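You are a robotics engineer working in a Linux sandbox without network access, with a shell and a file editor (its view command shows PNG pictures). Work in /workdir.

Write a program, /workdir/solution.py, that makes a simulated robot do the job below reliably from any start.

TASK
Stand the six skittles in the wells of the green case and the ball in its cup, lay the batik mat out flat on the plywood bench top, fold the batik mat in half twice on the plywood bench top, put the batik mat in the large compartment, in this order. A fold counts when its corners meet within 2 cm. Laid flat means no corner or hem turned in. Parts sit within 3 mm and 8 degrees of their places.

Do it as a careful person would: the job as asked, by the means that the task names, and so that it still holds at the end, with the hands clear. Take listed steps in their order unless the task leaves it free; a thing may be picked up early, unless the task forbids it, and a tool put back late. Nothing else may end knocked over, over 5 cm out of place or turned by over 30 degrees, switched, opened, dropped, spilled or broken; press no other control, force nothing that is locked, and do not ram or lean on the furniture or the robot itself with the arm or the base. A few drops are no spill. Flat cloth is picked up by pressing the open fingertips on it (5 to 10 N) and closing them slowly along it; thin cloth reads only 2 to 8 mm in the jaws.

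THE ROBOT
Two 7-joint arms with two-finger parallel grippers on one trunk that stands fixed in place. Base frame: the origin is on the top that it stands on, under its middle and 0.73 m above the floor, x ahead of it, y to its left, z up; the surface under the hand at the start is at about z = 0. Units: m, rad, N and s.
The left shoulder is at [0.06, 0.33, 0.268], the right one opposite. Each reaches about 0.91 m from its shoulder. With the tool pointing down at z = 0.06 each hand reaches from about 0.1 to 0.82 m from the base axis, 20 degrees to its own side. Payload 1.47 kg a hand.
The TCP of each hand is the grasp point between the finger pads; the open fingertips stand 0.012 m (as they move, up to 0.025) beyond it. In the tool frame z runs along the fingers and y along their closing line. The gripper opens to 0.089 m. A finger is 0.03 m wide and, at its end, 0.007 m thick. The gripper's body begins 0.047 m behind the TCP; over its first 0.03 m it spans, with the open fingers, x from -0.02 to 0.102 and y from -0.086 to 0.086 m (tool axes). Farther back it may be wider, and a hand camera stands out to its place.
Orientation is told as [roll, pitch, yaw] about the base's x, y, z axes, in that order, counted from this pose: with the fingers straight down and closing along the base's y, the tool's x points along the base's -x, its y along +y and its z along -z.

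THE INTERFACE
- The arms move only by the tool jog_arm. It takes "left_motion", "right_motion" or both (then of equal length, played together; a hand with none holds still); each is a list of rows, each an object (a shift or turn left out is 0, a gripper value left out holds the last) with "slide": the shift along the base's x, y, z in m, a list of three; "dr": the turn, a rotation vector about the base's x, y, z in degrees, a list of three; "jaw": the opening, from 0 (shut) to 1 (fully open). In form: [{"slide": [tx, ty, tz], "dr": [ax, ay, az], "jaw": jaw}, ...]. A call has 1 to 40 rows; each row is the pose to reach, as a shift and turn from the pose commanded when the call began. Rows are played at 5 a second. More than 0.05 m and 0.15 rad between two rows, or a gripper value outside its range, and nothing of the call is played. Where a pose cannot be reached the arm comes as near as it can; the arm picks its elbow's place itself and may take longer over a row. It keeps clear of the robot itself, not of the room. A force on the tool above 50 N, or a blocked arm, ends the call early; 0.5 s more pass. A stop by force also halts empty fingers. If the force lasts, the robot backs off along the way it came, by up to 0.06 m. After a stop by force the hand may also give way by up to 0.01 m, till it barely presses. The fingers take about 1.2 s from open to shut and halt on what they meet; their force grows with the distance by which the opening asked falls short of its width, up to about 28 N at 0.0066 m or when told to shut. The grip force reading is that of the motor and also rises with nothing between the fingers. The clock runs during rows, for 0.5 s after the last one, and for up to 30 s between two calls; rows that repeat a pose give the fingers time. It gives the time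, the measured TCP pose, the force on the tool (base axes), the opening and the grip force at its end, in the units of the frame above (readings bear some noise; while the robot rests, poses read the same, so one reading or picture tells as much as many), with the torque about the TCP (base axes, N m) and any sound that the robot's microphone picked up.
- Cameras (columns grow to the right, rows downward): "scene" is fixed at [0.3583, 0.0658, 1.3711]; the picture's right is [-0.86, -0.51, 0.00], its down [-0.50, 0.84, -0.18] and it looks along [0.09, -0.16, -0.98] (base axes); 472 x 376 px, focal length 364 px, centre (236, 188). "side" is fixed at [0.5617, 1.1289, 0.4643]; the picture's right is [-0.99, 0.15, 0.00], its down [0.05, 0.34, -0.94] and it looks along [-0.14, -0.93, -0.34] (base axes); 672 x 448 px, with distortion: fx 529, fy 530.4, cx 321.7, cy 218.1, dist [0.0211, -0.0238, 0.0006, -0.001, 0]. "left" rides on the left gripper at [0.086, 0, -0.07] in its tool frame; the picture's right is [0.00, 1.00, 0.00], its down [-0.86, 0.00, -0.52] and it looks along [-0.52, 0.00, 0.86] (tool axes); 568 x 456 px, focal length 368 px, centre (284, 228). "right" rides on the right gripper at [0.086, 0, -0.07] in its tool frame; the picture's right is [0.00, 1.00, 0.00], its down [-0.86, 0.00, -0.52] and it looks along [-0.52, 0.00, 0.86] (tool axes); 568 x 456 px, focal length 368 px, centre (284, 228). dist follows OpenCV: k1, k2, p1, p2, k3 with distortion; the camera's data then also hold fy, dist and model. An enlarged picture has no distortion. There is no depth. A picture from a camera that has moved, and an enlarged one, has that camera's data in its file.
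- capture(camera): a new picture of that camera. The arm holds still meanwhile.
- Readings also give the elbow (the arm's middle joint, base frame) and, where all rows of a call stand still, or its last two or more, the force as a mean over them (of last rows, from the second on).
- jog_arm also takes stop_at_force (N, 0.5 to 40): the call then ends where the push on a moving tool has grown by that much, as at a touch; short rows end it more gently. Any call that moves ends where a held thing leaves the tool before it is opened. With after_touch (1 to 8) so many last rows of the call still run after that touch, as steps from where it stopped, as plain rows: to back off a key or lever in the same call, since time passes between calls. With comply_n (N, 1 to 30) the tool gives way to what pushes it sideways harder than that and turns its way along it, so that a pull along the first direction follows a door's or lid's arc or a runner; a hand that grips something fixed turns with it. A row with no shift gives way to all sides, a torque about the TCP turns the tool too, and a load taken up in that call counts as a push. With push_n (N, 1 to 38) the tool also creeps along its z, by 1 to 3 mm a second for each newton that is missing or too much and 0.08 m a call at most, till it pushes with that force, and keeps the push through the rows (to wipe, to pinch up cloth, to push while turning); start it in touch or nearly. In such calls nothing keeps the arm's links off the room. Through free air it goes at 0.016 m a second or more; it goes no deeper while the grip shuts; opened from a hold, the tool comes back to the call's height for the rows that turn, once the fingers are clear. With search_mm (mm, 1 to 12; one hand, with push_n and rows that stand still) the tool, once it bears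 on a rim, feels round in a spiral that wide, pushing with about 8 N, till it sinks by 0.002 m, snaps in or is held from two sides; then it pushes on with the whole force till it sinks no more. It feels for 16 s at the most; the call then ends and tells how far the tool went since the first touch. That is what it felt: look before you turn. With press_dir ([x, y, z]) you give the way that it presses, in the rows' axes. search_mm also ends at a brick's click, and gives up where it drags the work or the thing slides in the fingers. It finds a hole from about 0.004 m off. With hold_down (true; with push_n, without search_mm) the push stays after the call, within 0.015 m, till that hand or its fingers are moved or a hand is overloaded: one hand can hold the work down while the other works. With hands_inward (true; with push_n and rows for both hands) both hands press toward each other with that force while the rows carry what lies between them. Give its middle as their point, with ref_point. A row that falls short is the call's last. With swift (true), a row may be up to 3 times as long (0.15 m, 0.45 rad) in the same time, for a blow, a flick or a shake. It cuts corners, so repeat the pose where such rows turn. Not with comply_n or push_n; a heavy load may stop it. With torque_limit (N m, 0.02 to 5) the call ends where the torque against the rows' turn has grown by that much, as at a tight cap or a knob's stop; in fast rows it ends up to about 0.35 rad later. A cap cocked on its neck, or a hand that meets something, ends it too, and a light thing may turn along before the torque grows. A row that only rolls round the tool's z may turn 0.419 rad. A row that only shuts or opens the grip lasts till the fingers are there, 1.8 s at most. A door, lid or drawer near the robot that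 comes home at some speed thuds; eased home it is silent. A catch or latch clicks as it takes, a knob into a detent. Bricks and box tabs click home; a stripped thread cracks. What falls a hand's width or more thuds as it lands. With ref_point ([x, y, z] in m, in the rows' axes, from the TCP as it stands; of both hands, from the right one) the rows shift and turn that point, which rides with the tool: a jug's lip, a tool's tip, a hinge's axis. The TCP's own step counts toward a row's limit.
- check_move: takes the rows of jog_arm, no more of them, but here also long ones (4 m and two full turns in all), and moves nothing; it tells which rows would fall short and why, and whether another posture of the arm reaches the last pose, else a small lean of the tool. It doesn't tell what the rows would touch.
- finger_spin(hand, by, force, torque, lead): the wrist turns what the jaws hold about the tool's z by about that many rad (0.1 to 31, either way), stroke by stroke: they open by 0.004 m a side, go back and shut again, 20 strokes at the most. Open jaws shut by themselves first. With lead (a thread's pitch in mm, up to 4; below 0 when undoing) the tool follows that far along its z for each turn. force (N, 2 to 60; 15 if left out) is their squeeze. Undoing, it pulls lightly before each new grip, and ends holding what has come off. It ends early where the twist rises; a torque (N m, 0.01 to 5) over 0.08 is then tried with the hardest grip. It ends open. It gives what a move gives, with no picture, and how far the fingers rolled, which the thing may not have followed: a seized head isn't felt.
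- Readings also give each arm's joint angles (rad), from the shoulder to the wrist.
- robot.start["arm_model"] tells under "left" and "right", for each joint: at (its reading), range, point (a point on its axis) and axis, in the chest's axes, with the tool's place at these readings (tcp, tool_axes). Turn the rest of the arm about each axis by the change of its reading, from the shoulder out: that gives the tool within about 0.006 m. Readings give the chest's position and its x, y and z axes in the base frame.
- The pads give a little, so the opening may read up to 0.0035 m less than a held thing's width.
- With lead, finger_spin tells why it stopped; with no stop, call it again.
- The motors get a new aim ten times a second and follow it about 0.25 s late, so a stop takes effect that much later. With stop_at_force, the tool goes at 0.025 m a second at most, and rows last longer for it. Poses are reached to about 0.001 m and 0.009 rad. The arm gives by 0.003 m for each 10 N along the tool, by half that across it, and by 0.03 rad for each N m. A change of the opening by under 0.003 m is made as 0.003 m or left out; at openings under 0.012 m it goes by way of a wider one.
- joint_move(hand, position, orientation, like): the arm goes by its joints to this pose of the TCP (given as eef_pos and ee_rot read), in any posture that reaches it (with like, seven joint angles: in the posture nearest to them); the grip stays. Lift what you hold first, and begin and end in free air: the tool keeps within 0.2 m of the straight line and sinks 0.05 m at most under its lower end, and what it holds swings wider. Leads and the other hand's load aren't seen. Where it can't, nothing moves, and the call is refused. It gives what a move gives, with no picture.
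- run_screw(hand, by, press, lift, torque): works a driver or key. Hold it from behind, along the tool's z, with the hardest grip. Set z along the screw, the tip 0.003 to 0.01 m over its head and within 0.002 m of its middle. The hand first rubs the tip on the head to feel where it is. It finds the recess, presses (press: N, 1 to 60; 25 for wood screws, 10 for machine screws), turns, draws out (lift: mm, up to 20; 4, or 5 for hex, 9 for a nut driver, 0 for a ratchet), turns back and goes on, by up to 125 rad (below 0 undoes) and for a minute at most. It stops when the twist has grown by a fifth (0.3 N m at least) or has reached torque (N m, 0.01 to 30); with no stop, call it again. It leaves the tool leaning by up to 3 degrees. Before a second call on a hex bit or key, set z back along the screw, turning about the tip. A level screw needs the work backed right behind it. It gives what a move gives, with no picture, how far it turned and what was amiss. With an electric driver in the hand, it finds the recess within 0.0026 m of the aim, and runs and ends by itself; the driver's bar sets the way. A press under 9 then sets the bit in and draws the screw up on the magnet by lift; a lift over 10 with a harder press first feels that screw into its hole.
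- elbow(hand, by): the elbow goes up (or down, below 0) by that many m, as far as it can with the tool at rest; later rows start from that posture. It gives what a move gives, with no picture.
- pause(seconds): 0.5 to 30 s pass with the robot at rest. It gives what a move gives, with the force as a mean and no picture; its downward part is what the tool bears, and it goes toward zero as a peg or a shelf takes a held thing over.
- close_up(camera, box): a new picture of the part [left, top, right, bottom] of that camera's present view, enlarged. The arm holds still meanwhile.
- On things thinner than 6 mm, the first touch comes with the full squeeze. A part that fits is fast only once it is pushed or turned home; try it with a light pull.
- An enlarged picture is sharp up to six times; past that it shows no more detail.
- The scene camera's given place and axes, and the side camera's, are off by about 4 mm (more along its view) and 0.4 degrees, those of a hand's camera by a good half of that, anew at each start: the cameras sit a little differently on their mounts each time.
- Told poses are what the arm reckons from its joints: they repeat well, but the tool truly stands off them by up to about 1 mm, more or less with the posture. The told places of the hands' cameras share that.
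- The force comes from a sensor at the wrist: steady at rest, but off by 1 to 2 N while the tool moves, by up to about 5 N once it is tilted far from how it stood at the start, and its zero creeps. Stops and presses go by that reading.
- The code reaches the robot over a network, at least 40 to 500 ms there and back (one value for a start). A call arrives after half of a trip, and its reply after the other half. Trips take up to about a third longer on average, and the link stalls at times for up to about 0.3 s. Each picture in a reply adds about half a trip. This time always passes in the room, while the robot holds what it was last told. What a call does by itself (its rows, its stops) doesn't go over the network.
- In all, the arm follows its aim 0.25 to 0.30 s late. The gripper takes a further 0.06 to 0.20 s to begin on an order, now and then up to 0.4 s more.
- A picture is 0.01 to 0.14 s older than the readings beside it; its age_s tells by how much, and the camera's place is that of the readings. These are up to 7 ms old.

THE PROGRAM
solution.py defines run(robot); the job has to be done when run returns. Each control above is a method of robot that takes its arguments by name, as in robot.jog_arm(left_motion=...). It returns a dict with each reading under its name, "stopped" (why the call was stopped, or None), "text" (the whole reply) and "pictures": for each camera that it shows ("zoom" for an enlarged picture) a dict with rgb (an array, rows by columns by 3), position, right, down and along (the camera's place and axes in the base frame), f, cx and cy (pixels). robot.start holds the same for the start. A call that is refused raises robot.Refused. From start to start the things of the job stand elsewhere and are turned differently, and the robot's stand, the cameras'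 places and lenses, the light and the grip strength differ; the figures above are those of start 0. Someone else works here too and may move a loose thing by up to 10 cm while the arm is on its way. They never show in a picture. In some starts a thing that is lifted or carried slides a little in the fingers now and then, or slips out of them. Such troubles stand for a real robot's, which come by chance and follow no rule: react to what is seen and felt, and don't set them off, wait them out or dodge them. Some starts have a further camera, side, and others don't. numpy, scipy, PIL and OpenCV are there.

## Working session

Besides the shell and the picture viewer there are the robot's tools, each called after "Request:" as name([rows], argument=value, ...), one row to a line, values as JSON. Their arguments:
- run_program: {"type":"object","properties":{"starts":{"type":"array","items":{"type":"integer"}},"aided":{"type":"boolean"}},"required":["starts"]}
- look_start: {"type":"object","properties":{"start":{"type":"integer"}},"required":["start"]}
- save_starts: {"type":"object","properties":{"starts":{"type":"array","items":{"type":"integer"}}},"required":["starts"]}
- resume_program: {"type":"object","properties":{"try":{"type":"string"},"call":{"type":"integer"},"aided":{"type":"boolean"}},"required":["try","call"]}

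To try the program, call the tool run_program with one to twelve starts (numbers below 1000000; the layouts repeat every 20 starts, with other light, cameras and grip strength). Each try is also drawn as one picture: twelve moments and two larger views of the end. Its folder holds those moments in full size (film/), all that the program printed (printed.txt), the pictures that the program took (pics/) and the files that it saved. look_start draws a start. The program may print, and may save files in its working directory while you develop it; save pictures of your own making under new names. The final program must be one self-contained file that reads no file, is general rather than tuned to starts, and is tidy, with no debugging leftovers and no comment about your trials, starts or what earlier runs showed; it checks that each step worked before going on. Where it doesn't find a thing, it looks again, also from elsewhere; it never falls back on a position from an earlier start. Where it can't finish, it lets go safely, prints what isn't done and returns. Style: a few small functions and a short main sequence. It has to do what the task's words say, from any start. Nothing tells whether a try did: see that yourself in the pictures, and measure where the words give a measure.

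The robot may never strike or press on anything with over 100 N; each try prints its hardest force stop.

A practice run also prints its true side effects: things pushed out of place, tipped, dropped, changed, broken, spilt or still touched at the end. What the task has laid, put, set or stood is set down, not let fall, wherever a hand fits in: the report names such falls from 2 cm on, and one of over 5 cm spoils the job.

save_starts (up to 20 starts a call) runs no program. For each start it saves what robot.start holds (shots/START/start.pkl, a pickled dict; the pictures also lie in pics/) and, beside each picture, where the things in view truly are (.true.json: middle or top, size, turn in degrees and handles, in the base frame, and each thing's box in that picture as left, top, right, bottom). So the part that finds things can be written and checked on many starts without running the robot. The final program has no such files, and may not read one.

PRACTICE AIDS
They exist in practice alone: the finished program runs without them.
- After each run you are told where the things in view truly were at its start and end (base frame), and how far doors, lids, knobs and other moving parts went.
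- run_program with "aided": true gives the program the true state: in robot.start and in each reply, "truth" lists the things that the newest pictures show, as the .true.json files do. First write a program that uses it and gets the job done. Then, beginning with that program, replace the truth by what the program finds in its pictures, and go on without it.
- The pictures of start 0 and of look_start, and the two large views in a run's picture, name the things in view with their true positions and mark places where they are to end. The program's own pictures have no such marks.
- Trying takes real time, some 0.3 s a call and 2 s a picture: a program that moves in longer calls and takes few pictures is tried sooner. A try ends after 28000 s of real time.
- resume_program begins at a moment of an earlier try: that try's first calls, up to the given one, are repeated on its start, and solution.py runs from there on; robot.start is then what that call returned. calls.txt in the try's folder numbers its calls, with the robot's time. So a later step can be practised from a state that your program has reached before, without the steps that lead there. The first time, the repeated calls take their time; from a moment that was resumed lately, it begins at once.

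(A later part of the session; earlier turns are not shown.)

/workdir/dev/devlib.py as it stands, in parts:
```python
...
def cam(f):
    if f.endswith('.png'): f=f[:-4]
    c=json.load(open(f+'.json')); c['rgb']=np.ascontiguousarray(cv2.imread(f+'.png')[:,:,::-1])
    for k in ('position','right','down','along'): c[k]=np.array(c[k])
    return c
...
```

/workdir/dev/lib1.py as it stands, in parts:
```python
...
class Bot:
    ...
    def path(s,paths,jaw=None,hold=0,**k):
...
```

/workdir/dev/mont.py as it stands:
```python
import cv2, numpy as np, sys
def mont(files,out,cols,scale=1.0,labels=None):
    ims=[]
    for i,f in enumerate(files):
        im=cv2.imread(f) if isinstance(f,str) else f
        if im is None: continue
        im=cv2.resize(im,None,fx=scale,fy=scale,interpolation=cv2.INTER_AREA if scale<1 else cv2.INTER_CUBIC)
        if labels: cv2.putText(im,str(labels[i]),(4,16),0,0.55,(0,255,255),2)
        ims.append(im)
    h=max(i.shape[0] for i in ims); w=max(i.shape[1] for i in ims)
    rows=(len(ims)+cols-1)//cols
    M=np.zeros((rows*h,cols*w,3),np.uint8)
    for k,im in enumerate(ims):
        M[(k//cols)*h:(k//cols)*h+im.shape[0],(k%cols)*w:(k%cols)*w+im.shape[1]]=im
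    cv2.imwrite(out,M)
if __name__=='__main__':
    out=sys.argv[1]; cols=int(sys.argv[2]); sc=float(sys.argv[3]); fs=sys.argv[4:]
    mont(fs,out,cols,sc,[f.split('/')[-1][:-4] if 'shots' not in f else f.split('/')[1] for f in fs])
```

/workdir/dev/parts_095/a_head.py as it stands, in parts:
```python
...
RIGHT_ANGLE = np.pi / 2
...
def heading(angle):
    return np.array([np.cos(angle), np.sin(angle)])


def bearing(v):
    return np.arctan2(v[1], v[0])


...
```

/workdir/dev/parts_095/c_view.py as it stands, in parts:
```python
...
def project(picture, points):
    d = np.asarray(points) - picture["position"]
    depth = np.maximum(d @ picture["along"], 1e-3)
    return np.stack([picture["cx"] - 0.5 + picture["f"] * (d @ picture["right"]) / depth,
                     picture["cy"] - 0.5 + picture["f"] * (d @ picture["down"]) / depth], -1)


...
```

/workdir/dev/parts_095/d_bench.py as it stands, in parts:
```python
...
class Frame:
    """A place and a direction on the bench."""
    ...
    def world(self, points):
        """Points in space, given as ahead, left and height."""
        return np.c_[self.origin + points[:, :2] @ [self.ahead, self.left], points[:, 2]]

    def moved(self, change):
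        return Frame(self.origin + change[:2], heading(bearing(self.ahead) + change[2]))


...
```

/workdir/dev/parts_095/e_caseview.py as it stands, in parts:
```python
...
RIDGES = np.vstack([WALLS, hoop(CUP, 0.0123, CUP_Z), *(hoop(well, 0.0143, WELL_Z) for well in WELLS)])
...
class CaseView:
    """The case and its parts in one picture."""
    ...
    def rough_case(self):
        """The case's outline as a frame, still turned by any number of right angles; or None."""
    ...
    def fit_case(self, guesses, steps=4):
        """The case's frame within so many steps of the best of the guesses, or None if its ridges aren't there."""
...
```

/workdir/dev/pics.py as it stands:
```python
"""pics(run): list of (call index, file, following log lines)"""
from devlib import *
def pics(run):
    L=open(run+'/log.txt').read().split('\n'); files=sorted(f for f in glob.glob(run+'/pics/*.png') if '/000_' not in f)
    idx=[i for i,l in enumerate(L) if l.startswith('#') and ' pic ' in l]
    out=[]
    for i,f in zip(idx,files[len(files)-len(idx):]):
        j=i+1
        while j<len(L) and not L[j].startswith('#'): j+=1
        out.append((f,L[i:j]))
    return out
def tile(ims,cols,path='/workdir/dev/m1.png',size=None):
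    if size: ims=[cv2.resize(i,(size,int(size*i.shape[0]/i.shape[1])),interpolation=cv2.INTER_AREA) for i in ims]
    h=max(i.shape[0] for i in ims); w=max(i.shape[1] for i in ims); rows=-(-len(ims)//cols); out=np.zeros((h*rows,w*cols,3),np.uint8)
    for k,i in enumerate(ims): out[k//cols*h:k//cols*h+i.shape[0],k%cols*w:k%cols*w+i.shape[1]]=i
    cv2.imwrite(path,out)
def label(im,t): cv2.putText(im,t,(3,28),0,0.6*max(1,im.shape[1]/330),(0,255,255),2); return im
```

Request:
run_program(starts=[212,213,214,215,216,217,218,219,228,223,227,230])

```text
start 212: the program ran to its end; ended at 819 s after 385 calls; force stops 0; side effects: none; picture: runs/095_start212/film.png
truly, at the start (base frame, m): green game case middle [0.732, 0.229, 0.012], turned -179.0 degrees; red ball middle [0.628, 0.177, 0.02], turned -179.0 degrees; wooden skittle middle [0.822, 0.226, 0.041], turned -179.0 degrees; wooden skittle middle [0.754, 0.22, 0.041], turned -179.0 degrees; wooden skittle middle [0.686, 0.223, 0.041], turned -179.0 degrees; wooden skittle middle [0.819, 0.136, 0.041], turned -179.0 degrees; wooden skittle middle [0.751, 0.14, 0.041], turned -179.0 degrees; wooden skittle middle [0.683, 0.133, 0.041], turned -179.0 degrees; batik mat middle [0.312, 0.123, 0.021], its own corners [[0.368, 0.044, 0.001], [0.203, 0.102, 0.001], [0.266, 0.074, 0.023], [0.36, 0.186, 0.001]], 25% lying open; plywood bench top top [0.546, -0.058, 0.0], turned -180.0 degrees; large compartment top [0.733, 0.181, 0.004], turned -179.0 degrees
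truly, at the end (base frame, m): green game case middle [0.732, 0.229, 0.012], turned -179.0 degrees; red ball middle [0.622, 0.345, 0.024], turned -169.0 degrees; wooden skittle middle [0.834, 0.354, 0.041], turned -179.0 degrees; wooden skittle middle [0.8, 0.311, 0.041], turned -179.0 degrees; wooden skittle middle [0.731, 0.31, 0.041], turned -178.0 degrees; wooden skittle middle [0.661, 0.308, 0.041], turned -179.0 degrees; wooden skittle middle [0.695, 0.351, 0.041], turned -179.0 degrees; wooden skittle middle [0.765, 0.352, 0.041], turned 169.0 degrees; batik mat middle [0.739, 0.172, 0.008], its own corners [[0.631, 0.106, 0.013], [0.64, 0.101, 0.006], [0.638, 0.105, 0.006], [0.64, 0.107, 0.019]], 25% lying open; plywood bench top top [0.546, -0.058, 0.0], turned -180.0 degrees; large compartment top [0.733, 0.181, 0.004], turned -179.0 degrees
Done: the skittles, the ball and the folded mat are in the case.

start 213: the program ran to its end; ended at 817 s after 491 calls; force stops 0; side effects: none; picture: runs/095_start213/film.png
truly, at the start (base frame, m): green game case middle [0.62, 0.161, 0.012], turned 134.0 degrees; red ball middle [0.511, 0.201, 0.02], turned 134.0 degrees; wooden skittle middle [0.68, 0.093, 0.041], turned 134.0 degrees; wooden skittle middle [0.628, 0.138, 0.041], turned 134.0 degrees; wooden skittle middle [0.584, 0.19, 0.041], turned 134.0 degrees; wooden skittle middle [0.612, 0.034, 0.041], turned 134.0 degrees; wooden skittle middle [0.568, 0.086, 0.041], turned 134.0 degrees; wooden skittle middle [0.516, 0.131, 0.041], turned 134.0 degrees; batik mat middle [0.291, 0.184, 0.025], its own corners [[0.359, 0.123, 0.001], [0.198, 0.16, 0.002], [0.248, 0.12, 0.007], [0.355, 0.248, 0.001]], 21% lying open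; plywood bench top top [0.496, -0.058, 0.0], turned -180.0 degrees; large compartment top [0.585, 0.127, 0.004], turned 134.0 degrees
truly, at the end (base frame, m): green game case middle [0.62, 0.161, 0.012], turned 135.0 degrees; red ball middle [0.629, 0.32, 0.024], turned 125.0 degrees; wooden skittle middle [0.781, 0.172, 0.041], turned 134.0 degrees; wooden skittle middle [0.728, 0.167, 0.041], turned 135.0 degrees; wooden skittle middle [0.677, 0.217, 0.041], turned 134.0 degrees; wooden skittle middle [0.629, 0.267, 0.041], turned 135.0 degrees; wooden skittle middle [0.682, 0.272, 0.041], turned 134.0 degrees; wooden skittle middle [0.732, 0.222, 0.041], turned 134.0 degrees; batik mat middle [0.587, 0.129, 0.008], its own corners [[0.62, 0.009, 0.008], [0.619, 0.01, 0.009], [0.61, 0.011, 0.015], [0.622, 0.014, 0.006]], 26% lying open; plywood bench top top [0.496, -0.058, 0.0], turned -180.0 degrees; large compartment top [0.585, 0.127, 0.004], turned 135.0 degrees
Done: the skittles, the ball and the folded mat are in the case.

start 214: the program ran to its end; ended at 815 s after 423 calls; force stops 0; side effects: none; picture: runs/095_start214/film.png
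truly, at the start (base frame, m): green game case middle [0.658, 0.127, 0.012], turned 77.0 degrees; red ball middle [0.633, 0.241, 0.02], turned 77.0 degrees; wooden skittle middle [0.632, 0.041, 0.041], turned 77.0 degrees; wooden skittle middle [0.643, 0.108, 0.041], turned 77.0 degrees; wooden skittle middle [0.664, 0.173, 0.041], turned 77.0 degrees; wooden skittle middle [0.546, 0.066, 0.041], turned 77.0 degrees; wooden skittle middle [0.566, 0.131, 0.041], turned 77.0 degrees; wooden skittle middle [0.577, 0.199, 0.041], turned 77.0 degrees; batik mat middle [0.33, 0.1, 0.02], its own corners [[0.382, 0.012, 0.001], [0.222, 0.072, 0.007], [0.205, 0.085, 0.027], [0.413, 0.149, 0.001]], 29% lying open; plywood bench top top [0.546, -0.058, 0.0], turned -180.0 degrees; large compartment top [0.611, 0.138, 0.004], turned 77.0 degrees
truly, at the end (base frame, m): green game case middle [0.658, 0.127, 0.012], turned 77.0 degrees; red ball middle [0.797, 0.204, 0.024], turned 85.0 degrees; wooden skittle middle [0.752, -0.003, 0.041], turned 77.0 degrees; wooden skittle middle [0.719, 0.042, 0.041], turned 77.0 degrees; wooden skittle middle [0.736, 0.11, 0.041], turned 77.0 degrees; wooden skittle middle [0.752, 0.177, 0.041], turned 77.0 degrees; wooden skittle middle [0.785, 0.134, 0.041], turned 77.0 degrees; wooden skittle middle [0.768, 0.065, 0.041], turned 76.0 degrees; batik mat middle [0.604, 0.135, 0.008], its own corners [[0.509, 0.048, 0.009], [0.511, 0.065, 0.009], [0.514, 0.061, 0.005], [0.511, 0.055, 0.018]], 26% lying open; plywood bench top top [0.546, -0.058, 0.0], turned -180.0 degrees; large compartment top [0.611, 0.138, 0.004], turned 77.0 degrees
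Done: the skittles, the ball and the folded mat are in the case.

start 215: the program ran to its end; ended at 739 s after 377 calls; force stops 0; side effects: none; picture: runs/095_start215/film.png
truly, at the start (base frame, m): green game case middle [0.739, 0.152, 0.012], turned 2.0 degrees; red ball middle [0.842, 0.207, 0.02], turned 2.0 degrees; wooden skittle middle [0.649, 0.153, 0.041], turned 2.0 degrees; wooden skittle middle [0.717, 0.161, 0.041], turned 2.0 degrees; wooden skittle middle [0.785, 0.159, 0.041], turned 2.0 degrees; wooden skittle middle [0.65, 0.243, 0.041], turned 2.0 degrees; wooden skittle middle [0.718, 0.241, 0.041], turned 2.0 degrees; wooden skittle middle [0.786, 0.249, 0.041], turned 2.0 degrees; batik mat middle [0.35, 0.104, 0.021], its own corners [[0.368, 0.005, 0.001], [0.238, 0.117, 0.002], [0.309, 0.102, 0.033], [0.445, 0.123, 0.001]], 23% lying open; plywood bench top top [0.546, -0.058, 0.0], turned -180.0 degrees; large compartment top [0.737, 0.2, 0.004], turned 2.0 degrees
truly, at the end (base frame, m): green game case middle [0.739, 0.152, 0.012], turned 3.0 degrees; red ball middle [0.851, 0.039, 0.024], turned 15.0 degrees; wooden skittle middle [0.639, 0.026, 0.041], turned 3.0 degrees; wooden skittle middle [0.672, 0.069, 0.041], turned 2.0 degrees; wooden skittle middle [0.742, 0.072, 0.041], turned 3.0 degrees; wooden skittle middle [0.813, 0.076, 0.041], turned 3.0 degrees; wooden skittle middle [0.78, 0.031, 0.041], turned 2.0 degrees; wooden skittle middle [0.709, 0.028, 0.041], turned 6.0 degrees; batik mat middle [0.733, 0.2, 0.008], its own corners [[0.632, 0.261, 0.006], [0.625, 0.266, 0.012], [0.634, 0.268, 0.015], [0.631, 0.26, 0.005]], 26% lying open; plywood bench top top [0.546, -0.058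, 0.0], turned -180.0 degrees; large compartment top [0.737, 0.2, 0.004], turned 3.0 degrees
Done: the skittles, the ball and the folded mat are in the case.

start 216: the program ran to its end; ended at 993 s after 514 calls; force stops 0; side effects: none; picture: runs/095_start216/film.png
truly, at the start (base frame, m): green game case middle [0.733, 0.18, 0.012], turned 58.0 degrees; red ball middle [0.746, 0.295, 0.02], turned 58.0 degrees; wooden skittle middle [0.682, 0.106, 0.041], turned 58.0 degrees; wooden skittle middle [0.713, 0.166, 0.041], turned 58.0 degrees; wooden skittle middle [0.753, 0.222, 0.041], turned 58.0 degrees; wooden skittle middle [0.608, 0.157, 0.041], turned 58.0 degrees; wooden skittle middle [0.648, 0.213, 0.041], turned 58.0 degrees; wooden skittle middle [0.679, 0.273, 0.041], turned 58.0 degrees; batik mat middle [0.419, 0.215, 0.023], its own corners [[0.465, 0.133, 0.001], [0.317, 0.208, 0.001], [0.363, 0.159, 0.018], [0.489, 0.274, 0.001]], 21% lying open; plywood bench top top [0.546, -0.058, 0.0], turned -180.0 degrees; large compartment top [0.692, 0.205, 0.004], turned 58.0 degrees; teal t-shirt middle [0.895, -0.201, 0.032], its own corners (two of the hem, then the upper outer ends) [[0.891, -0.122, 0.001], [0.899, -0.194, 0.001], [0.797, -0.25, 0.001], [0.972, -0.146, 0.001]], the middle of its top edge [0.873, -0.284, 0.005], 20% lying open
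truly, at the end (base frame, m): green game case middle [0.733, 0.18, 0.012], turned 58.0 degrees; red ball middle [0.89, 0.209, 0.024], turned 49.0 degrees; wooden skittle middle [0.782, 0.027, 0.041], turned 58.0 degrees; wooden skittle middle [0.765, 0.079, 0.041], turned 58.0 degrees; wooden skittle middle [0.802, 0.138, 0.041], turned 58.0 degrees; wooden skittle middle [0.839, 0.198, 0.041], turned 59.0 degrees; wooden skittle middle [0.855, 0.146, 0.041], turned 59.0 degrees; wooden skittle middle [0.818, 0.086, 0.041], turned 58.0 degrees; batik mat middle [0.683, 0.197, 0.008], its own corners [[0.689, 0.081, 0.019], [0.678, 0.078, 0.005], [0.681, 0.076, 0.006], [0.681, 0.079, 0.022]], 26% lying open; plywood bench top top [0.546, -0.058, 0.0], turned -180.0 degrees; large compartment top [0.692, 0.205, 0.004], turned 58.0 degrees
Done: the skittles, the ball and the folded mat are in the case.

start 217: the program ran to its end; ended at 887 s after 463 calls; force stops 0; side effects: none; picture: runs/095_start217/film.png
truly, at the start (base frame, m): green game case middle [0.738, 0.162, 0.012], turned 5.0 degrees; red ball middle [0.839, 0.221, 0.02], turned 5.0 degrees; wooden skittle middle [0.648, 0.16, 0.041], turned 5.0 degrees; wooden skittle middle [0.715, 0.171, 0.041], turned 5.0 degrees; wooden skittle middle [0.784, 0.171, 0.041], turned 5.0 degrees; wooden skittle middle [0.646, 0.25, 0.041], turned 5.0 degrees; wooden skittle middle [0.714, 0.251, 0.041], turned 5.0 degrees; wooden skittle middle [0.781, 0.261, 0.041], turned 5.0 degrees; batik mat middle [0.315, 0.153, 0.022], its own corners [[0.403, 0.094, 0.001], [0.245, 0.078, 0.02], [0.288, 0.128, 0.07], [0.408, 0.211, 0.014]], 26% lying open; plywood bench top top [0.546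, -0.058, 0.0], turned -180.0 degrees; large compartment top [0.734, 0.211, 0.004], turned 5.0 degrees
truly, at the end (base frame, m): green game case middle [0.738, 0.162, 0.012], turned 5.0 degrees; red ball middle [0.854, 0.053, 0.024], turned 13.0 degrees; wooden skittle middle [0.643, 0.033, 0.041], turned 5.0 degrees; wooden skittle middle [0.674, 0.077, 0.041], turned 4.0 degrees; wooden skittle middle [0.744, 0.084, 0.041], turned 5.0 degrees; wooden skittle middle [0.814, 0.088, 0.041], turned 4.0 degrees; wooden skittle middle [0.783, 0.044, 0.041], turned 4.0 degrees; wooden skittle middle [0.713, 0.038, 0.041], turned 5.0 degrees; batik mat middle [0.741, 0.209, 0.008], its own corners [[0.634, 0.264, 0.006], [0.633, 0.269, 0.012], [0.638, 0.271, 0.016], [0.635, 0.261, 0.005]], 26% lying open; plywood bench top top [0.546, -0.058, 0.0], turned -180.0 degrees; large compartment top [0.734, 0.211, 0.004], turned 5.0 degrees
Done: the skittles, the ball and the folded mat are in the case.

start 218: the program ran to its end; ended at 716 s after 403 calls; force stops 0; side effects: none; picture: runs/095_start218/film.png
truly, at the start (base frame, m): green game case middle [0.695, 0.176, 0.012], turned 118.0 degrees; red ball middle [0.601, 0.245, 0.02], turned 118.0 degrees; wooden skittle middle [0.733, 0.094, 0.041], turned 118.0 degrees; wooden skittle middle [0.696, 0.152, 0.041], turned 118.0 degrees; wooden skittle middle [0.669, 0.215, 0.041], turned 118.0 degrees; wooden skittle middle [0.651, 0.057, 0.041], turned 118.0 degrees; wooden skittle middle [0.623, 0.119, 0.041], turned 118.0 degrees; wooden skittle middle [0.587, 0.177, 0.041], turned 118.0 degrees; batik mat middle [0.365, 0.183, 0.025], its own corners [[0.421, 0.109, 0.001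], [0.265, 0.172, 0.001], [0.332, 0.139, 0.013], [0.448, 0.226, 0.008]], 18% lying open; plywood bench top top [0.546, -0.058, 0.0], turned -180.0 degrees; large compartment top [0.652, 0.153, 0.004], turned 118.0 degrees
truly, at the end (base frame, m): green game case middle [0.695, 0.176, 0.012], turned 118.0 degrees; red ball middle [0.749, 0.326, 0.024], turned -71.0 degrees; wooden skittle middle [0.852, 0.142, 0.041], turned 122.0 degrees; wooden skittle middle [0.798, 0.153, 0.041], turned 118.0 degrees; wooden skittle middle [0.766, 0.215, 0.041], turned 119.0 degrees; wooden skittle middle [0.732, 0.277, 0.041], turned 118.0 degrees; wooden skittle middle [0.787, 0.264, 0.041], turned 118.0 degrees; wooden skittle middle [0.819, 0.203, 0.041], turned 118.0 degrees; batik mat middle [0.658, 0.155, 0.008], its own corners [[0.655, 0.032, 0.007], [0.651, 0.031, 0.011], [0.648, 0.036, 0.014], [0.658, 0.033, 0.005]], 26% lying open; plywood bench top top [0.546, -0.058, 0.0], turned -180.0 degrees; large compartment top [0.652, 0.154, 0.004], turned 118.0 degrees
Trying again, since a part would not go into its place.
Done: the skittles, the ball and the folded mat are in the case.

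start 219: the program ran to its end; ended at 285 s after 210 calls; force stops 0; side effects: none; picture: runs/095_start219/film.png
truly, at the start (base frame, m): green game case middle [0.66, 0.146, 0.012], turned 166.0 degrees; red ball middle [0.546, 0.122, 0.02], turned 166.0 degrees; wooden skittle middle [0.746, 0.12, 0.041], turned 166.0 degrees; wooden skittle middle [0.679, 0.131, 0.041], turned 166.0 degrees; wooden skittle middle [0.614, 0.152, 0.041], turned 166.0 degrees; wooden skittle middle [0.72, 0.034, 0.041], turned 166.0 degrees; wooden skittle middle [0.655, 0.055, 0.041], turned 166.0 degrees; wooden skittle middle [0.588, 0.066, 0.041], turned 166.0 degrees; batik mat middle [0.325, 0.166, 0.021], its own corners [[0.402, 0.102, 0.001], [0.235, 0.114, 0.012], [0.305, 0.125, 0.04], [0.387, 0.237, 0.007]], 24% lying open; plywood bench top top [0.546, -0.058, 0.0], turned -180.0 degrees; large compartment top [0.649, 0.099, 0.004], turned 166.0 degrees
truly, at the end (base frame, m): green game case middle [0.66, 0.146, 0.012], turned 166.0 degrees; red ball middle [0.546, 0.122, 0.02], turned 166.0 degrees; wooden skittle middle [0.746, 0.12, 0.041], turned 166.0 degrees; wooden skittle middle [0.679, 0.131, 0.041], turned 166.0 degrees; wooden skittle middle [0.614, 0.152, 0.041], turned 166.0 degrees; wooden skittle middle [0.72, 0.034, 0.041], turned 166.0 degrees; wooden skittle middle [0.655, 0.055, 0.041], turned 166.0 degrees; wooden skittle middle [0.588, 0.066, 0.041], turned 166.0 degrees; batik mat middle [0.325, 0.166, 0.021], its own corners [[0.402, 0.102, 0.001], [0.235, 0.114, 0.012], [0.305, 0.125, 0.04], [0.387, 0.237, 0.007]], 24% lying open; plywood bench top top [0.546, -0.058, 0.0], turned -180.0 degrees; large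 compartment top [0.649, 0.099, 0.004], turned 166.0 degrees
Trying again, since the case is no longer where it was.
Trying again, since the case is no longer where it was.
Trying again, since the case is no longer where it was.
Trying again, since the case is no longer where it was.
Trying again, since the case is no longer where it was.
Trying again, since the case is no longer where it was.
Trying again, since the case is no longer where it was.
Trying again, since the case is no longer where it was.
Trying again, since the case is no longer where it was.
Trying again, since the case is no longer where it was.
Trying again, since the case is no longer where it was.
Trying again, since the case is no longer where it was.
Trying again, since the case is no longer where it was.
Trying again, since the case is no longer where it was.
Trying again, since the case is no longer where it was.
Trying again, since the case is no longer where it was.
Trying again, since the case is no longer where it was.
Trying again, since the case is no longer where it was.
Not done, since the skittles and the ball would not all go into their places: standing the skittles and the ball in their places; folding the mat and putting it away; the last check of the case.

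start 228: the program ran to its end; ended at 770 s after 424 calls; force stops 0; side effects: none; picture: runs/095_start228/film.png
truly, at the start (base frame, m): green game case middle [0.733, 0.167, 0.012], turned 45.0 degrees; red ball middle [0.772, 0.276, 0.02], turned 45.0 degrees; wooden skittle middle [0.666, 0.107, 0.041], turned 45.0 degrees; wooden skittle middle [0.71, 0.159, 0.041], turned 45.0 degrees; wooden skittle middle [0.762, 0.203, 0.041], turned 45.0 degrees; wooden skittle middle [0.606, 0.175, 0.041], turned 45.0 degrees; wooden skittle middle [0.658, 0.219, 0.041], turned 45.0 degrees; wooden skittle middle [0.702, 0.27, 0.041], turned 45.0 degrees; batik mat middle [0.406, 0.116, 0.022], its own corners [[0.473, 0.056, 0.001], [0.313, 0.05, 0.022], [0.36, 0.042, 0.047], [0.457, 0.19, 0.001]], 21% lying open; plywood bench top top [0.546, -0.058, 0.0], turned -180.0 degrees; large compartment top [0.699, 0.201, 0.004], turned 45.0 degrees
truly, at the end (base frame, m): green game case middle [0.733, 0.167, 0.012], turned 45.0 degrees; red ball middle [0.892, 0.158, 0.024], turned 28.0 degrees; wooden skittle middle [0.744, 0.007, 0.041], turned 45.0 degrees; wooden skittle middle [0.739, 0.061, 0.041], turned 51.0 degrees; wooden skittle middle [0.79, 0.11, 0.041], turned 45.0 degrees; wooden skittle middle [0.839, 0.16, 0.041], turned 45.0 degrees; wooden skittle middle [0.844, 0.105, 0.041], turned 45.0 degrees; wooden skittle middle [0.793, 0.055, 0.041], turned 45.0 degrees; batik mat middle [0.69, 0.194, 0.008], its own corners [[0.67, 0.076, 0.015], [0.662, 0.076, 0.005], [0.664, 0.075, 0.01], [0.662, 0.075, 0.012]], 26% lying open; plywood bench top top [0.546, -0.058, 0.0], turned -180.0 degrees; large compartment top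 [0.699, 0.201, 0.004], turned 45.0 degrees
Done: the skittles, the ball and the folded mat are in the case.

start 223: the program ran to its end; ended at 646 s after 408 calls; force stops 0; side effects: none; picture: runs/095_start223/film.png
truly, at the start (base frame, m): green game case middle [0.736, 0.163, 0.012], turned 97.0 degrees; red ball middle [0.673, 0.261, 0.02], turned 97.0 degrees; wooden skittle middle [0.743, 0.073, 0.041], turned 97.0 degrees; wooden skittle middle [0.729, 0.14, 0.041], turned 97.0 degrees; wooden skittle middle [0.725, 0.208, 0.041], turned 97.0 degrees; wooden skittle middle [0.653, 0.066, 0.041], turned 97.0 degrees; wooden skittle middle [0.649, 0.134, 0.041], turned 97.0 degrees; wooden skittle middle [0.635, 0.201, 0.041], turned 97.0 degrees; batik mat middle [0.325, 0.119, 0.024], its own corners [[0.391, 0.056, 0.001], [0.235, 0.086, 0.001], [0.296, 0.063, 0.032], [0.433, 0.177, 0.001]], 22% lying open; plywood bench top top [0.546, -0.058, 0.0], turned -180.0 degrees; large compartment top [0.688, 0.157, 0.004], turned 97.0 degrees
truly, at the end (base frame, m): green game case middle [0.736, 0.163, 0.012], turned 98.0 degrees; red ball middle [0.839, 0.284, 0.024], turned 83.0 degrees; wooden skittle middle [0.87, 0.075, 0.041], turned 97.0 degrees; wooden skittle middle [0.824, 0.104, 0.041], turned 97.0 degrees; wooden skittle middle [0.815, 0.174, 0.041], turned 97.0 degrees; wooden skittle middle [0.806, 0.243, 0.041], turned 97.0 degrees; wooden skittle middle [0.852, 0.215, 0.041], turned 97.0 degrees; wooden skittle middle [0.862, 0.144, 0.041], turned 97.0 degrees; batik mat middle [0.688, 0.155, 0.008], its own corners [[0.638, 0.044, 0.007], [0.632, 0.044, 0.01], [0.634, 0.05, 0.011], [0.639, 0.043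, 0.005]], 26% lying open; plywood bench top top [0.546, -0.058, 0.0], turned -180.0 degrees; large compartment top [0.688, 0.157, 0.004], turned 98.0 degrees
Done: the skittles, the ball and the folded mat are in the case.

start 227: the program ran to its end; ended at 1177 s after 581 calls; force stops 0; side effects: none; picture: runs/095_start227/film.png
truly, at the start (base frame, m): green game case middle [0.729, 0.181, 0.012], turned 166.0 degrees; red ball middle [0.615, 0.159, 0.02], turned 166.0 degrees; wooden skittle middle [0.815, 0.154, 0.041], turned 166.0 degrees; wooden skittle middle [0.748, 0.166, 0.041], turned 166.0 degrees; wooden skittle middle [0.683, 0.188, 0.041], turned 166.0 degrees; wooden skittle middle [0.788, 0.068, 0.041], turned 166.0 degrees; wooden skittle middle [0.723, 0.09, 0.041], turned 166.0 degrees; wooden skittle middle [0.656, 0.102, 0.041], turned 166.0 degrees; batik mat middle [0.335, 0.125, 0.023], its own corners [[0.357, 0.07, 0.001], [0.234, 0.123, 0.002], [0.301, 0.097, 0.042], [0.459, 0.107, 0.003]], 22% lying open; plywood bench top top [0.546, -0.058, 0.0], turned -180.0 degrees; large compartment top [0.717, 0.134, 0.004], turned 166.0 degrees
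truly, at the end (base frame, m): green game case middle [0.729, 0.181, 0.012], turned 166.0 degrees; red ball middle [0.655, 0.322, 0.024], turned 164.0 degrees; wooden skittle middle [0.862, 0.273, 0.041], turned 164.0 degrees; wooden skittle middle [0.817, 0.241, 0.041], turned 166.0 degrees; wooden skittle middle [0.75, 0.259, 0.041], turned 166.0 degrees; wooden skittle middle [0.682, 0.275, 0.041], turned 166.0 degrees; wooden skittle middle [0.725, 0.308, 0.041], turned 166.0 degrees; wooden skittle middle [0.794, 0.291, 0.041], turned 166.0 degrees; batik mat middle [0.723, 0.129, 0.008], its own corners [[0.612, 0.089, 0.024], [0.607, 0.097, 0.005], [0.607, 0.094, 0.01], [0.631, 0.107, 0.008]], 26% lying open; plywood bench top top [0.546, -0.058, 0.0], turned -180.0 degrees; large compartment top [0.717, 0.134, 0.004], turned 166.0 degrees
Done: the skittles, the ball and the folded mat are in the case.

start 230: the program ran to its end; ended at 752 s after 413 calls; force stops 0; side effects: none; picture: runs/095_start230/film.png
truly, at the start (base frame, m): green game case middle [0.667, 0.127, 0.012], turned 172.0 degrees; red ball middle [0.556, 0.092, 0.02], turned 172.0 degrees; wooden skittle middle [0.755, 0.11, 0.041], turned 172.0 degrees; wooden skittle middle [0.687, 0.114, 0.041], turned 172.0 degrees; wooden skittle middle [0.621, 0.128, 0.041], turned 172.0 degrees; wooden skittle middle [0.738, 0.021, 0.041], turned 172.0 degrees; wooden skittle middle [0.672, 0.036, 0.041], turned 172.0 degrees; wooden skittle middle [0.604, 0.04, 0.041], turned 172.0 degrees; batik mat middle [0.438, 0.165, 0.021], its own corners [[0.494, 0.091, 0.001], [0.332, 0.145, 0.001], [0.384, 0.111, 0.019], [0.538, 0.197, 0.001]], 22% lying open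; plywood bench top top [0.546, -0.058, 0.0], turned -180.0 degrees; large compartment top [0.66, 0.079, 0.004], turned 172.0 degrees
truly, at the end (base frame, m): green game case middle [0.667, 0.127, 0.012], turned 172.0 degrees; red ball middle [0.577, 0.258, 0.024], turned -175.0 degrees; wooden skittle middle [0.787, 0.234, 0.041], turned 173.0 degrees; wooden skittle middle [0.747, 0.196, 0.041], turned 172.0 degrees; wooden skittle middle [0.679, 0.206, 0.041], turned 172.0 degrees; wooden skittle middle [0.608, 0.216, 0.041], turned 172.0 degrees; wooden skittle middle [0.649, 0.253, 0.041], turned 172.0 degrees; wooden skittle middle [0.718, 0.243, 0.041], turned 172.0 degrees; batik mat middle [0.647, 0.076, 0.008], its own corners [[0.529, 0.029, 0.012], [0.54, 0.023, 0.006], [0.539, 0.026, 0.005], [0.538, 0.027, 0.022]], 25% lying open; plywood bench top top [0.546, -0.058, 0.0], turned -180.0 degrees; large compartment top [0.66, 0.079, 0.004], turned 172.0 degrees
Done: the skittles, the ball and the folded mat are in the case.
```

```bash
cd /workdir; cat > dev/t62.py <<'E'
import sys,re; sys.path.insert(0,'/workdir/dev')
from pics import *
import devlib; devlib.__dict__['log']=lambda *a:None
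run='/workdir/runs/095_start219'
fs=sorted(glob.glob(run+'/pics/*.png')); print(' '.join(f.split('/')[-1][:-4] for f in fs[:16]))
true=Frame((0.66,0.146),heading(np.radians(166))); ims=[]
for f in [f for f in fs if '/000_' not in f][:8]:
    if 'scene' in f: continue
    p=cam(f); v=CaseView(p); c=v.fit_case([true],4); print(f[-12:],c and (c.origin,np.degrees(bearing(c.ahead))),v.quality)
    if 'zoom' in f:
        r=v.rough_case(); c=v.fit_case([r.moved((0,0,k*RIGHT_ANGLE)) for k in range(4)]); print('  own',c.origin,np.degrees(bearing(c.ahead)),v.quality); own=c
    else: c=v.fit_case([own],4); print('  from own',c and c.origin,v.quality)
    im=cv2.imread(f)
    for q in project(p,true.world(RIDGES))[::3]: cv2.circle(im,tuple(q.round().astype(int).tolist()),1,(0,0,255),-1)
    if len(ims)<8: ims+=[cv2.resize(im,(480,384)),cv2.resize(cv2.cvtColor((v.ridges*255).astype(np.uint8),8),(480,384))]
tile(ims,4)
E
python3 dev/t62.py
```

```text
000_left 000_right 000_scene 000_side 004_scene 005_zoom 008_left 013_left 018_scene 019_zoom 023_left 028_left 033_scene 034_zoom 038_left 043_left
005_zoom.png (array([0.6504, 0.1493]), np.float64(166.59706842409167)) 1.067494
  own [0.6504 0.1493] 166.59737398623332 1.0674886
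008_left.png (array([0.6628, 0.1455]), np.float64(166.44231959960953)) 0.60783076
  from own [0.6628 0.1455] 0.60782945
013_left.png None 0.57783705
  from own None 0.5778106
019_zoom.png (array([0.6504, 0.1494]), np.float64(166.58669819957834)) 1.0654563
  own [0.6504 0.1494] 166.5863555950615 1.0654879
023_left.png (array([0.6626, 0.1455]), np.float64(166.41989228200987)) 0.6171419
  from own [0.6626 0.1455] 0.6171466
028_left.png None 0.5641865
  from own None 0.5605384
```

View /workdir/dev/m1.png

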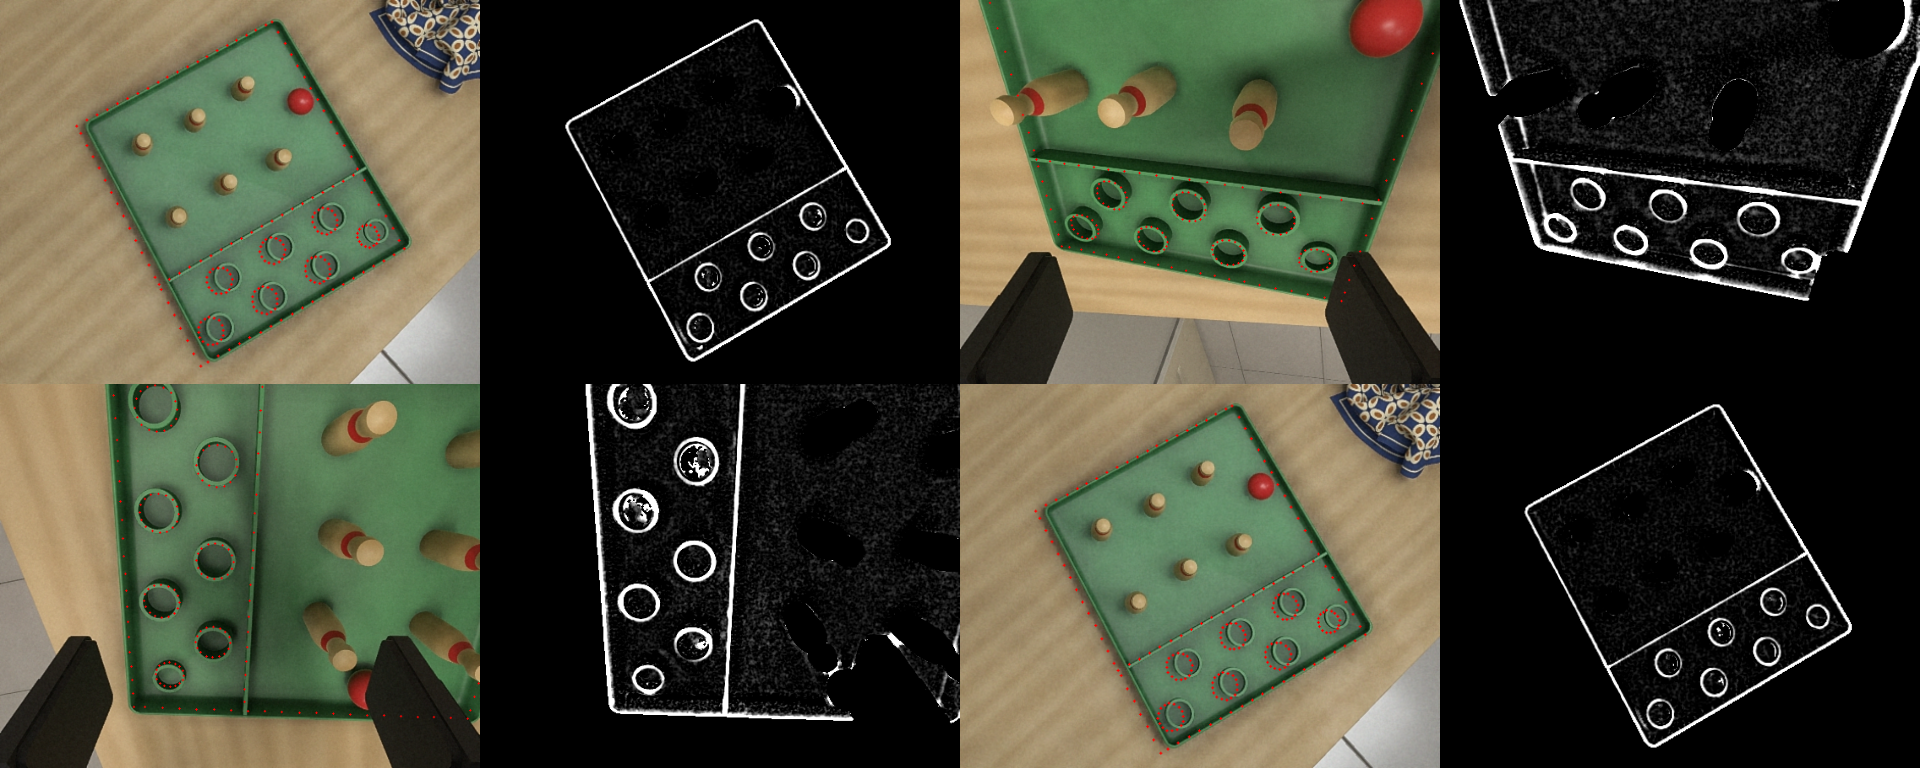

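```bash
cd /workdir; grep -n "def fit_case" -A60 solution.py | head -150; cat dev/t62.py
```

```text
613:    def fit_case(self, guesses, steps=4):
614-        """The case's frame within so many steps of the best of the guesses, or None if its ridges aren't there."""
615-        def match(image, case):
616-            return np.nansum(self.read(image, case.world(RIDGES)))
617-        image = self.soft(self.ridges, 0.0025)
618-        shifts = 0.004 * np.arange(-steps, steps + 1)
619-        case = max((guess.moved((x, y, 0)) for guess in guesses for x in shifts for y in shifts), key=lambda c: match(image, c))
620-        for blur in (0.0025, 0.0008):
621-            image = self.soft(self.ridges, blur)
622-            case = case.moved(climb(lambda x: match(image, case.moved(x)), np.zeros(3), blur * np.array([1, 1, 8])))
623-        ridges, green = (self.read(image, case.world(RIDGES)) for image in (self.ridges, self.green))
624-        self.quality = np.nansum(ridges) / max(np.nansum(green), 80)
625-        return case if self.quality > 0.6 else None
626-
627-    def fit_part(self, shape, foot, blur=0.003):
628-        """Where an upright part has its foot, near the given place and at its height; and how well it shows."""
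629-        def contrast(image, place):
630-            shift = at(place, foot[2])
631-            return np.nansum(np.maximum(self.read(image, inner + shift) - self.read(image, outer + shift), 0)) / len(inner)
632-        colour = self.red if shape is BALL else self.warm
633-        for image, margin in ((self.soft(colour, blur), blur), (self.soft(self.glow, 0.0005), 0.0007)):
634-            outer, inner = shape.outline(self.picture["position"] - foot, margin)
635-            foot = at(climb(lambda place: contrast(image, place), foot[:2], margin), foot[2])
636-        outer, inner = shape.outline(self.picture["position"] - foot, 0.0025)
637-        return foot, contrast(colour, foot[:2])
638-
639-    def find_ball(self):
640-        """Where the ball lies, or None."""
641-        for place, area in self.blobs(self.red > 0.6, 0.022)[:1]:
642-            foot, score = self.fit_part(BALL, at(place, FLOOR_Z + 0.002))
643-            if area > 3e-4 and score > 0.5:
644-                return foot[:2]
645-
646-    def find_skittles(self, case):
647-        """The feet of the skittles that stand in the case."""
648-        rim = project(self.picture, case.world(WALLS)).astype(np.int32)
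649-        inside = cv2.fillConvexPoly(np.zeros(self.warm.shape, np.uint8), cv2.convexHull(rim), 1)
650-        wooden = cv2.morphologyEx((self.red > 0.6).astype(np.uint8), cv2.MORPH_OPEN, disc(0.006 * self.scale)) == 0
651-        depth = self.soft(ndimage.distance_transform_edt(inside * wooden * (self.warm > 0.5)) / self.scale, 0.002)
652-        feet = []
653-        for place, _ in self.blobs((depth > 0.006) & (depth == ndimage.maximum_filter(depth, int(0.03 * self.scale))), 0.03):
654-            foot, score = self.fit_part(SKITTLE, at(place, FLOOR_Z))
655-            if score > 0.62 and all(gap(foot[:2], other) > 0.02 for other in feet):
656-                feet.append(foot[:2])
657-        return feet
658-
659-
660-def calibrate(views, case):
661-    """The case's frame and the error in a hand camera's mounting that fit pictures from several sides."""
662-    x = np.zeros(6)
663-    for blur in (0.003, 0.0015, 0.0008):
664-        images = [view.soft(view.ridges, blur) for view in views]
665-        def match(x):
666-            points = case.moved(x[:3]).world(RIDGES)
667-            return sum(np.nansum(view.read(image, points, x[3:])) for view, image in zip(views, images))
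668-        x = climb(match, x, blur * np.array([1, 1, 5, 1, 1, 1]))
669-    return case.moved(x[:3]), x[3:]
670-
671-
672-# ---------------------------------------------------------------- the skittles and the ball
673-
import sys,re; sys.path.insert(0,'/workdir/dev')
from pics import *
import devlib; devlib.__dict__['log']=lambda *a:None
run='/workdir/runs/095_start219'
fs=sorted(glob.glob(run+'/pics/*.png')); print(' '.join(f.split('/')[-1][:-4] for f in fs[:16]))
true=Frame((0.66,0.146),heading(np.radians(166))); ims=[]
for f in [f for f in fs if '/000_' not in f][:8]:
    if 'scene' in f: continue
    p=cam(f); v=CaseView(p); c=v.fit_case([true],4); print(f[-12:],c and (c.origin,np.degrees(bearing(c.ahead))),v.quality)
    if 'zoom' in f:
        r=v.rough_case(); c=v.fit_case([r.moved((0,0,k*RIGHT_ANGLE)) for k in range(4)]); print('  own',c.origin,np.degrees(bearing(c.ahead)),v.quality); own=c
    else: c=v.fit_case([own],4); print('  from own',c and c.origin,v.quality)
    im=cv2.imread(f)
    for q in project(p,true.world(RIDGES))[::3]: cv2.circle(im,tuple(q.round().astype(int).tolist()),1,(0,0,255),-1)
    if len(ims)<8: ims+=[cv2.resize(im,(480,384)),cv2.resize(cv2.cvtColor((v.ridges*255).astype(np.uint8),8),(480,384))]
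tile(ims,4)
```

```bash
cd /workdir; ls dev/parts; wc -l dev/parts/*; cat runs/095_start227/printed.txt | head -100; cat runs/095_start219/printed.txt | head -30
```

```text
a_head.py
b_arm.py
c_view.py
d_bench.py
e_caseview.py
f_kit.py
m_matview.py
n_cloth.py
o_spread.py
p_fold.py
q_pack.py
r_main.py
z_dev.py
    85 dev/parts/a_head.py
   285 dev/parts/b_arm.py
    87 dev/parts/c_view.py
    66 dev/parts/d_bench.py
   145 dev/parts/e_caseview.py
   247 dev/parts/f_kit.py
   303 dev/parts/m_matview.py
   262 dev/parts/n_cloth.py
   181 dev/parts/o_spread.py
    89 dev/parts/p_fold.py
   117 dev/parts/q_pack.py
    55 dev/parts/r_main.py
    92 dev/parts/z_dev.py
  2014 total
Done: the skittles, the ball and the folded mat are in the case.
Trying again, since the case is no longer where it was.
Trying again, since the case is no longer where it was.
Trying again, since the case is no longer where it was.
Trying again, since the case is no longer where it was.
Trying again, since the case is no longer where it was.
Trying again, since the case is no longer where it was.
Trying again, since the case is no longer where it was.
Trying again, since the case is no longer where it was.
Trying again, since the case is no longer where it was.
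Trying again, since the case is no longer where it was.
Trying again, since the case is no longer where it was.
Trying again, since the case is no longer where it was.
Trying again, since the case is no longer where it was.
Trying again, since the case is no longer where it was.
Trying again, since the case is no longer where it was.
Trying again, since the case is no longer where it was.
Trying again, since the case is no longer where it was.
Trying again, since the case is no longer where it was.
Not done, since the skittles and the ball would not all go into their places: standing the skittles and the ball in their places; folding the mat and putting it away; the last check of the case.
```

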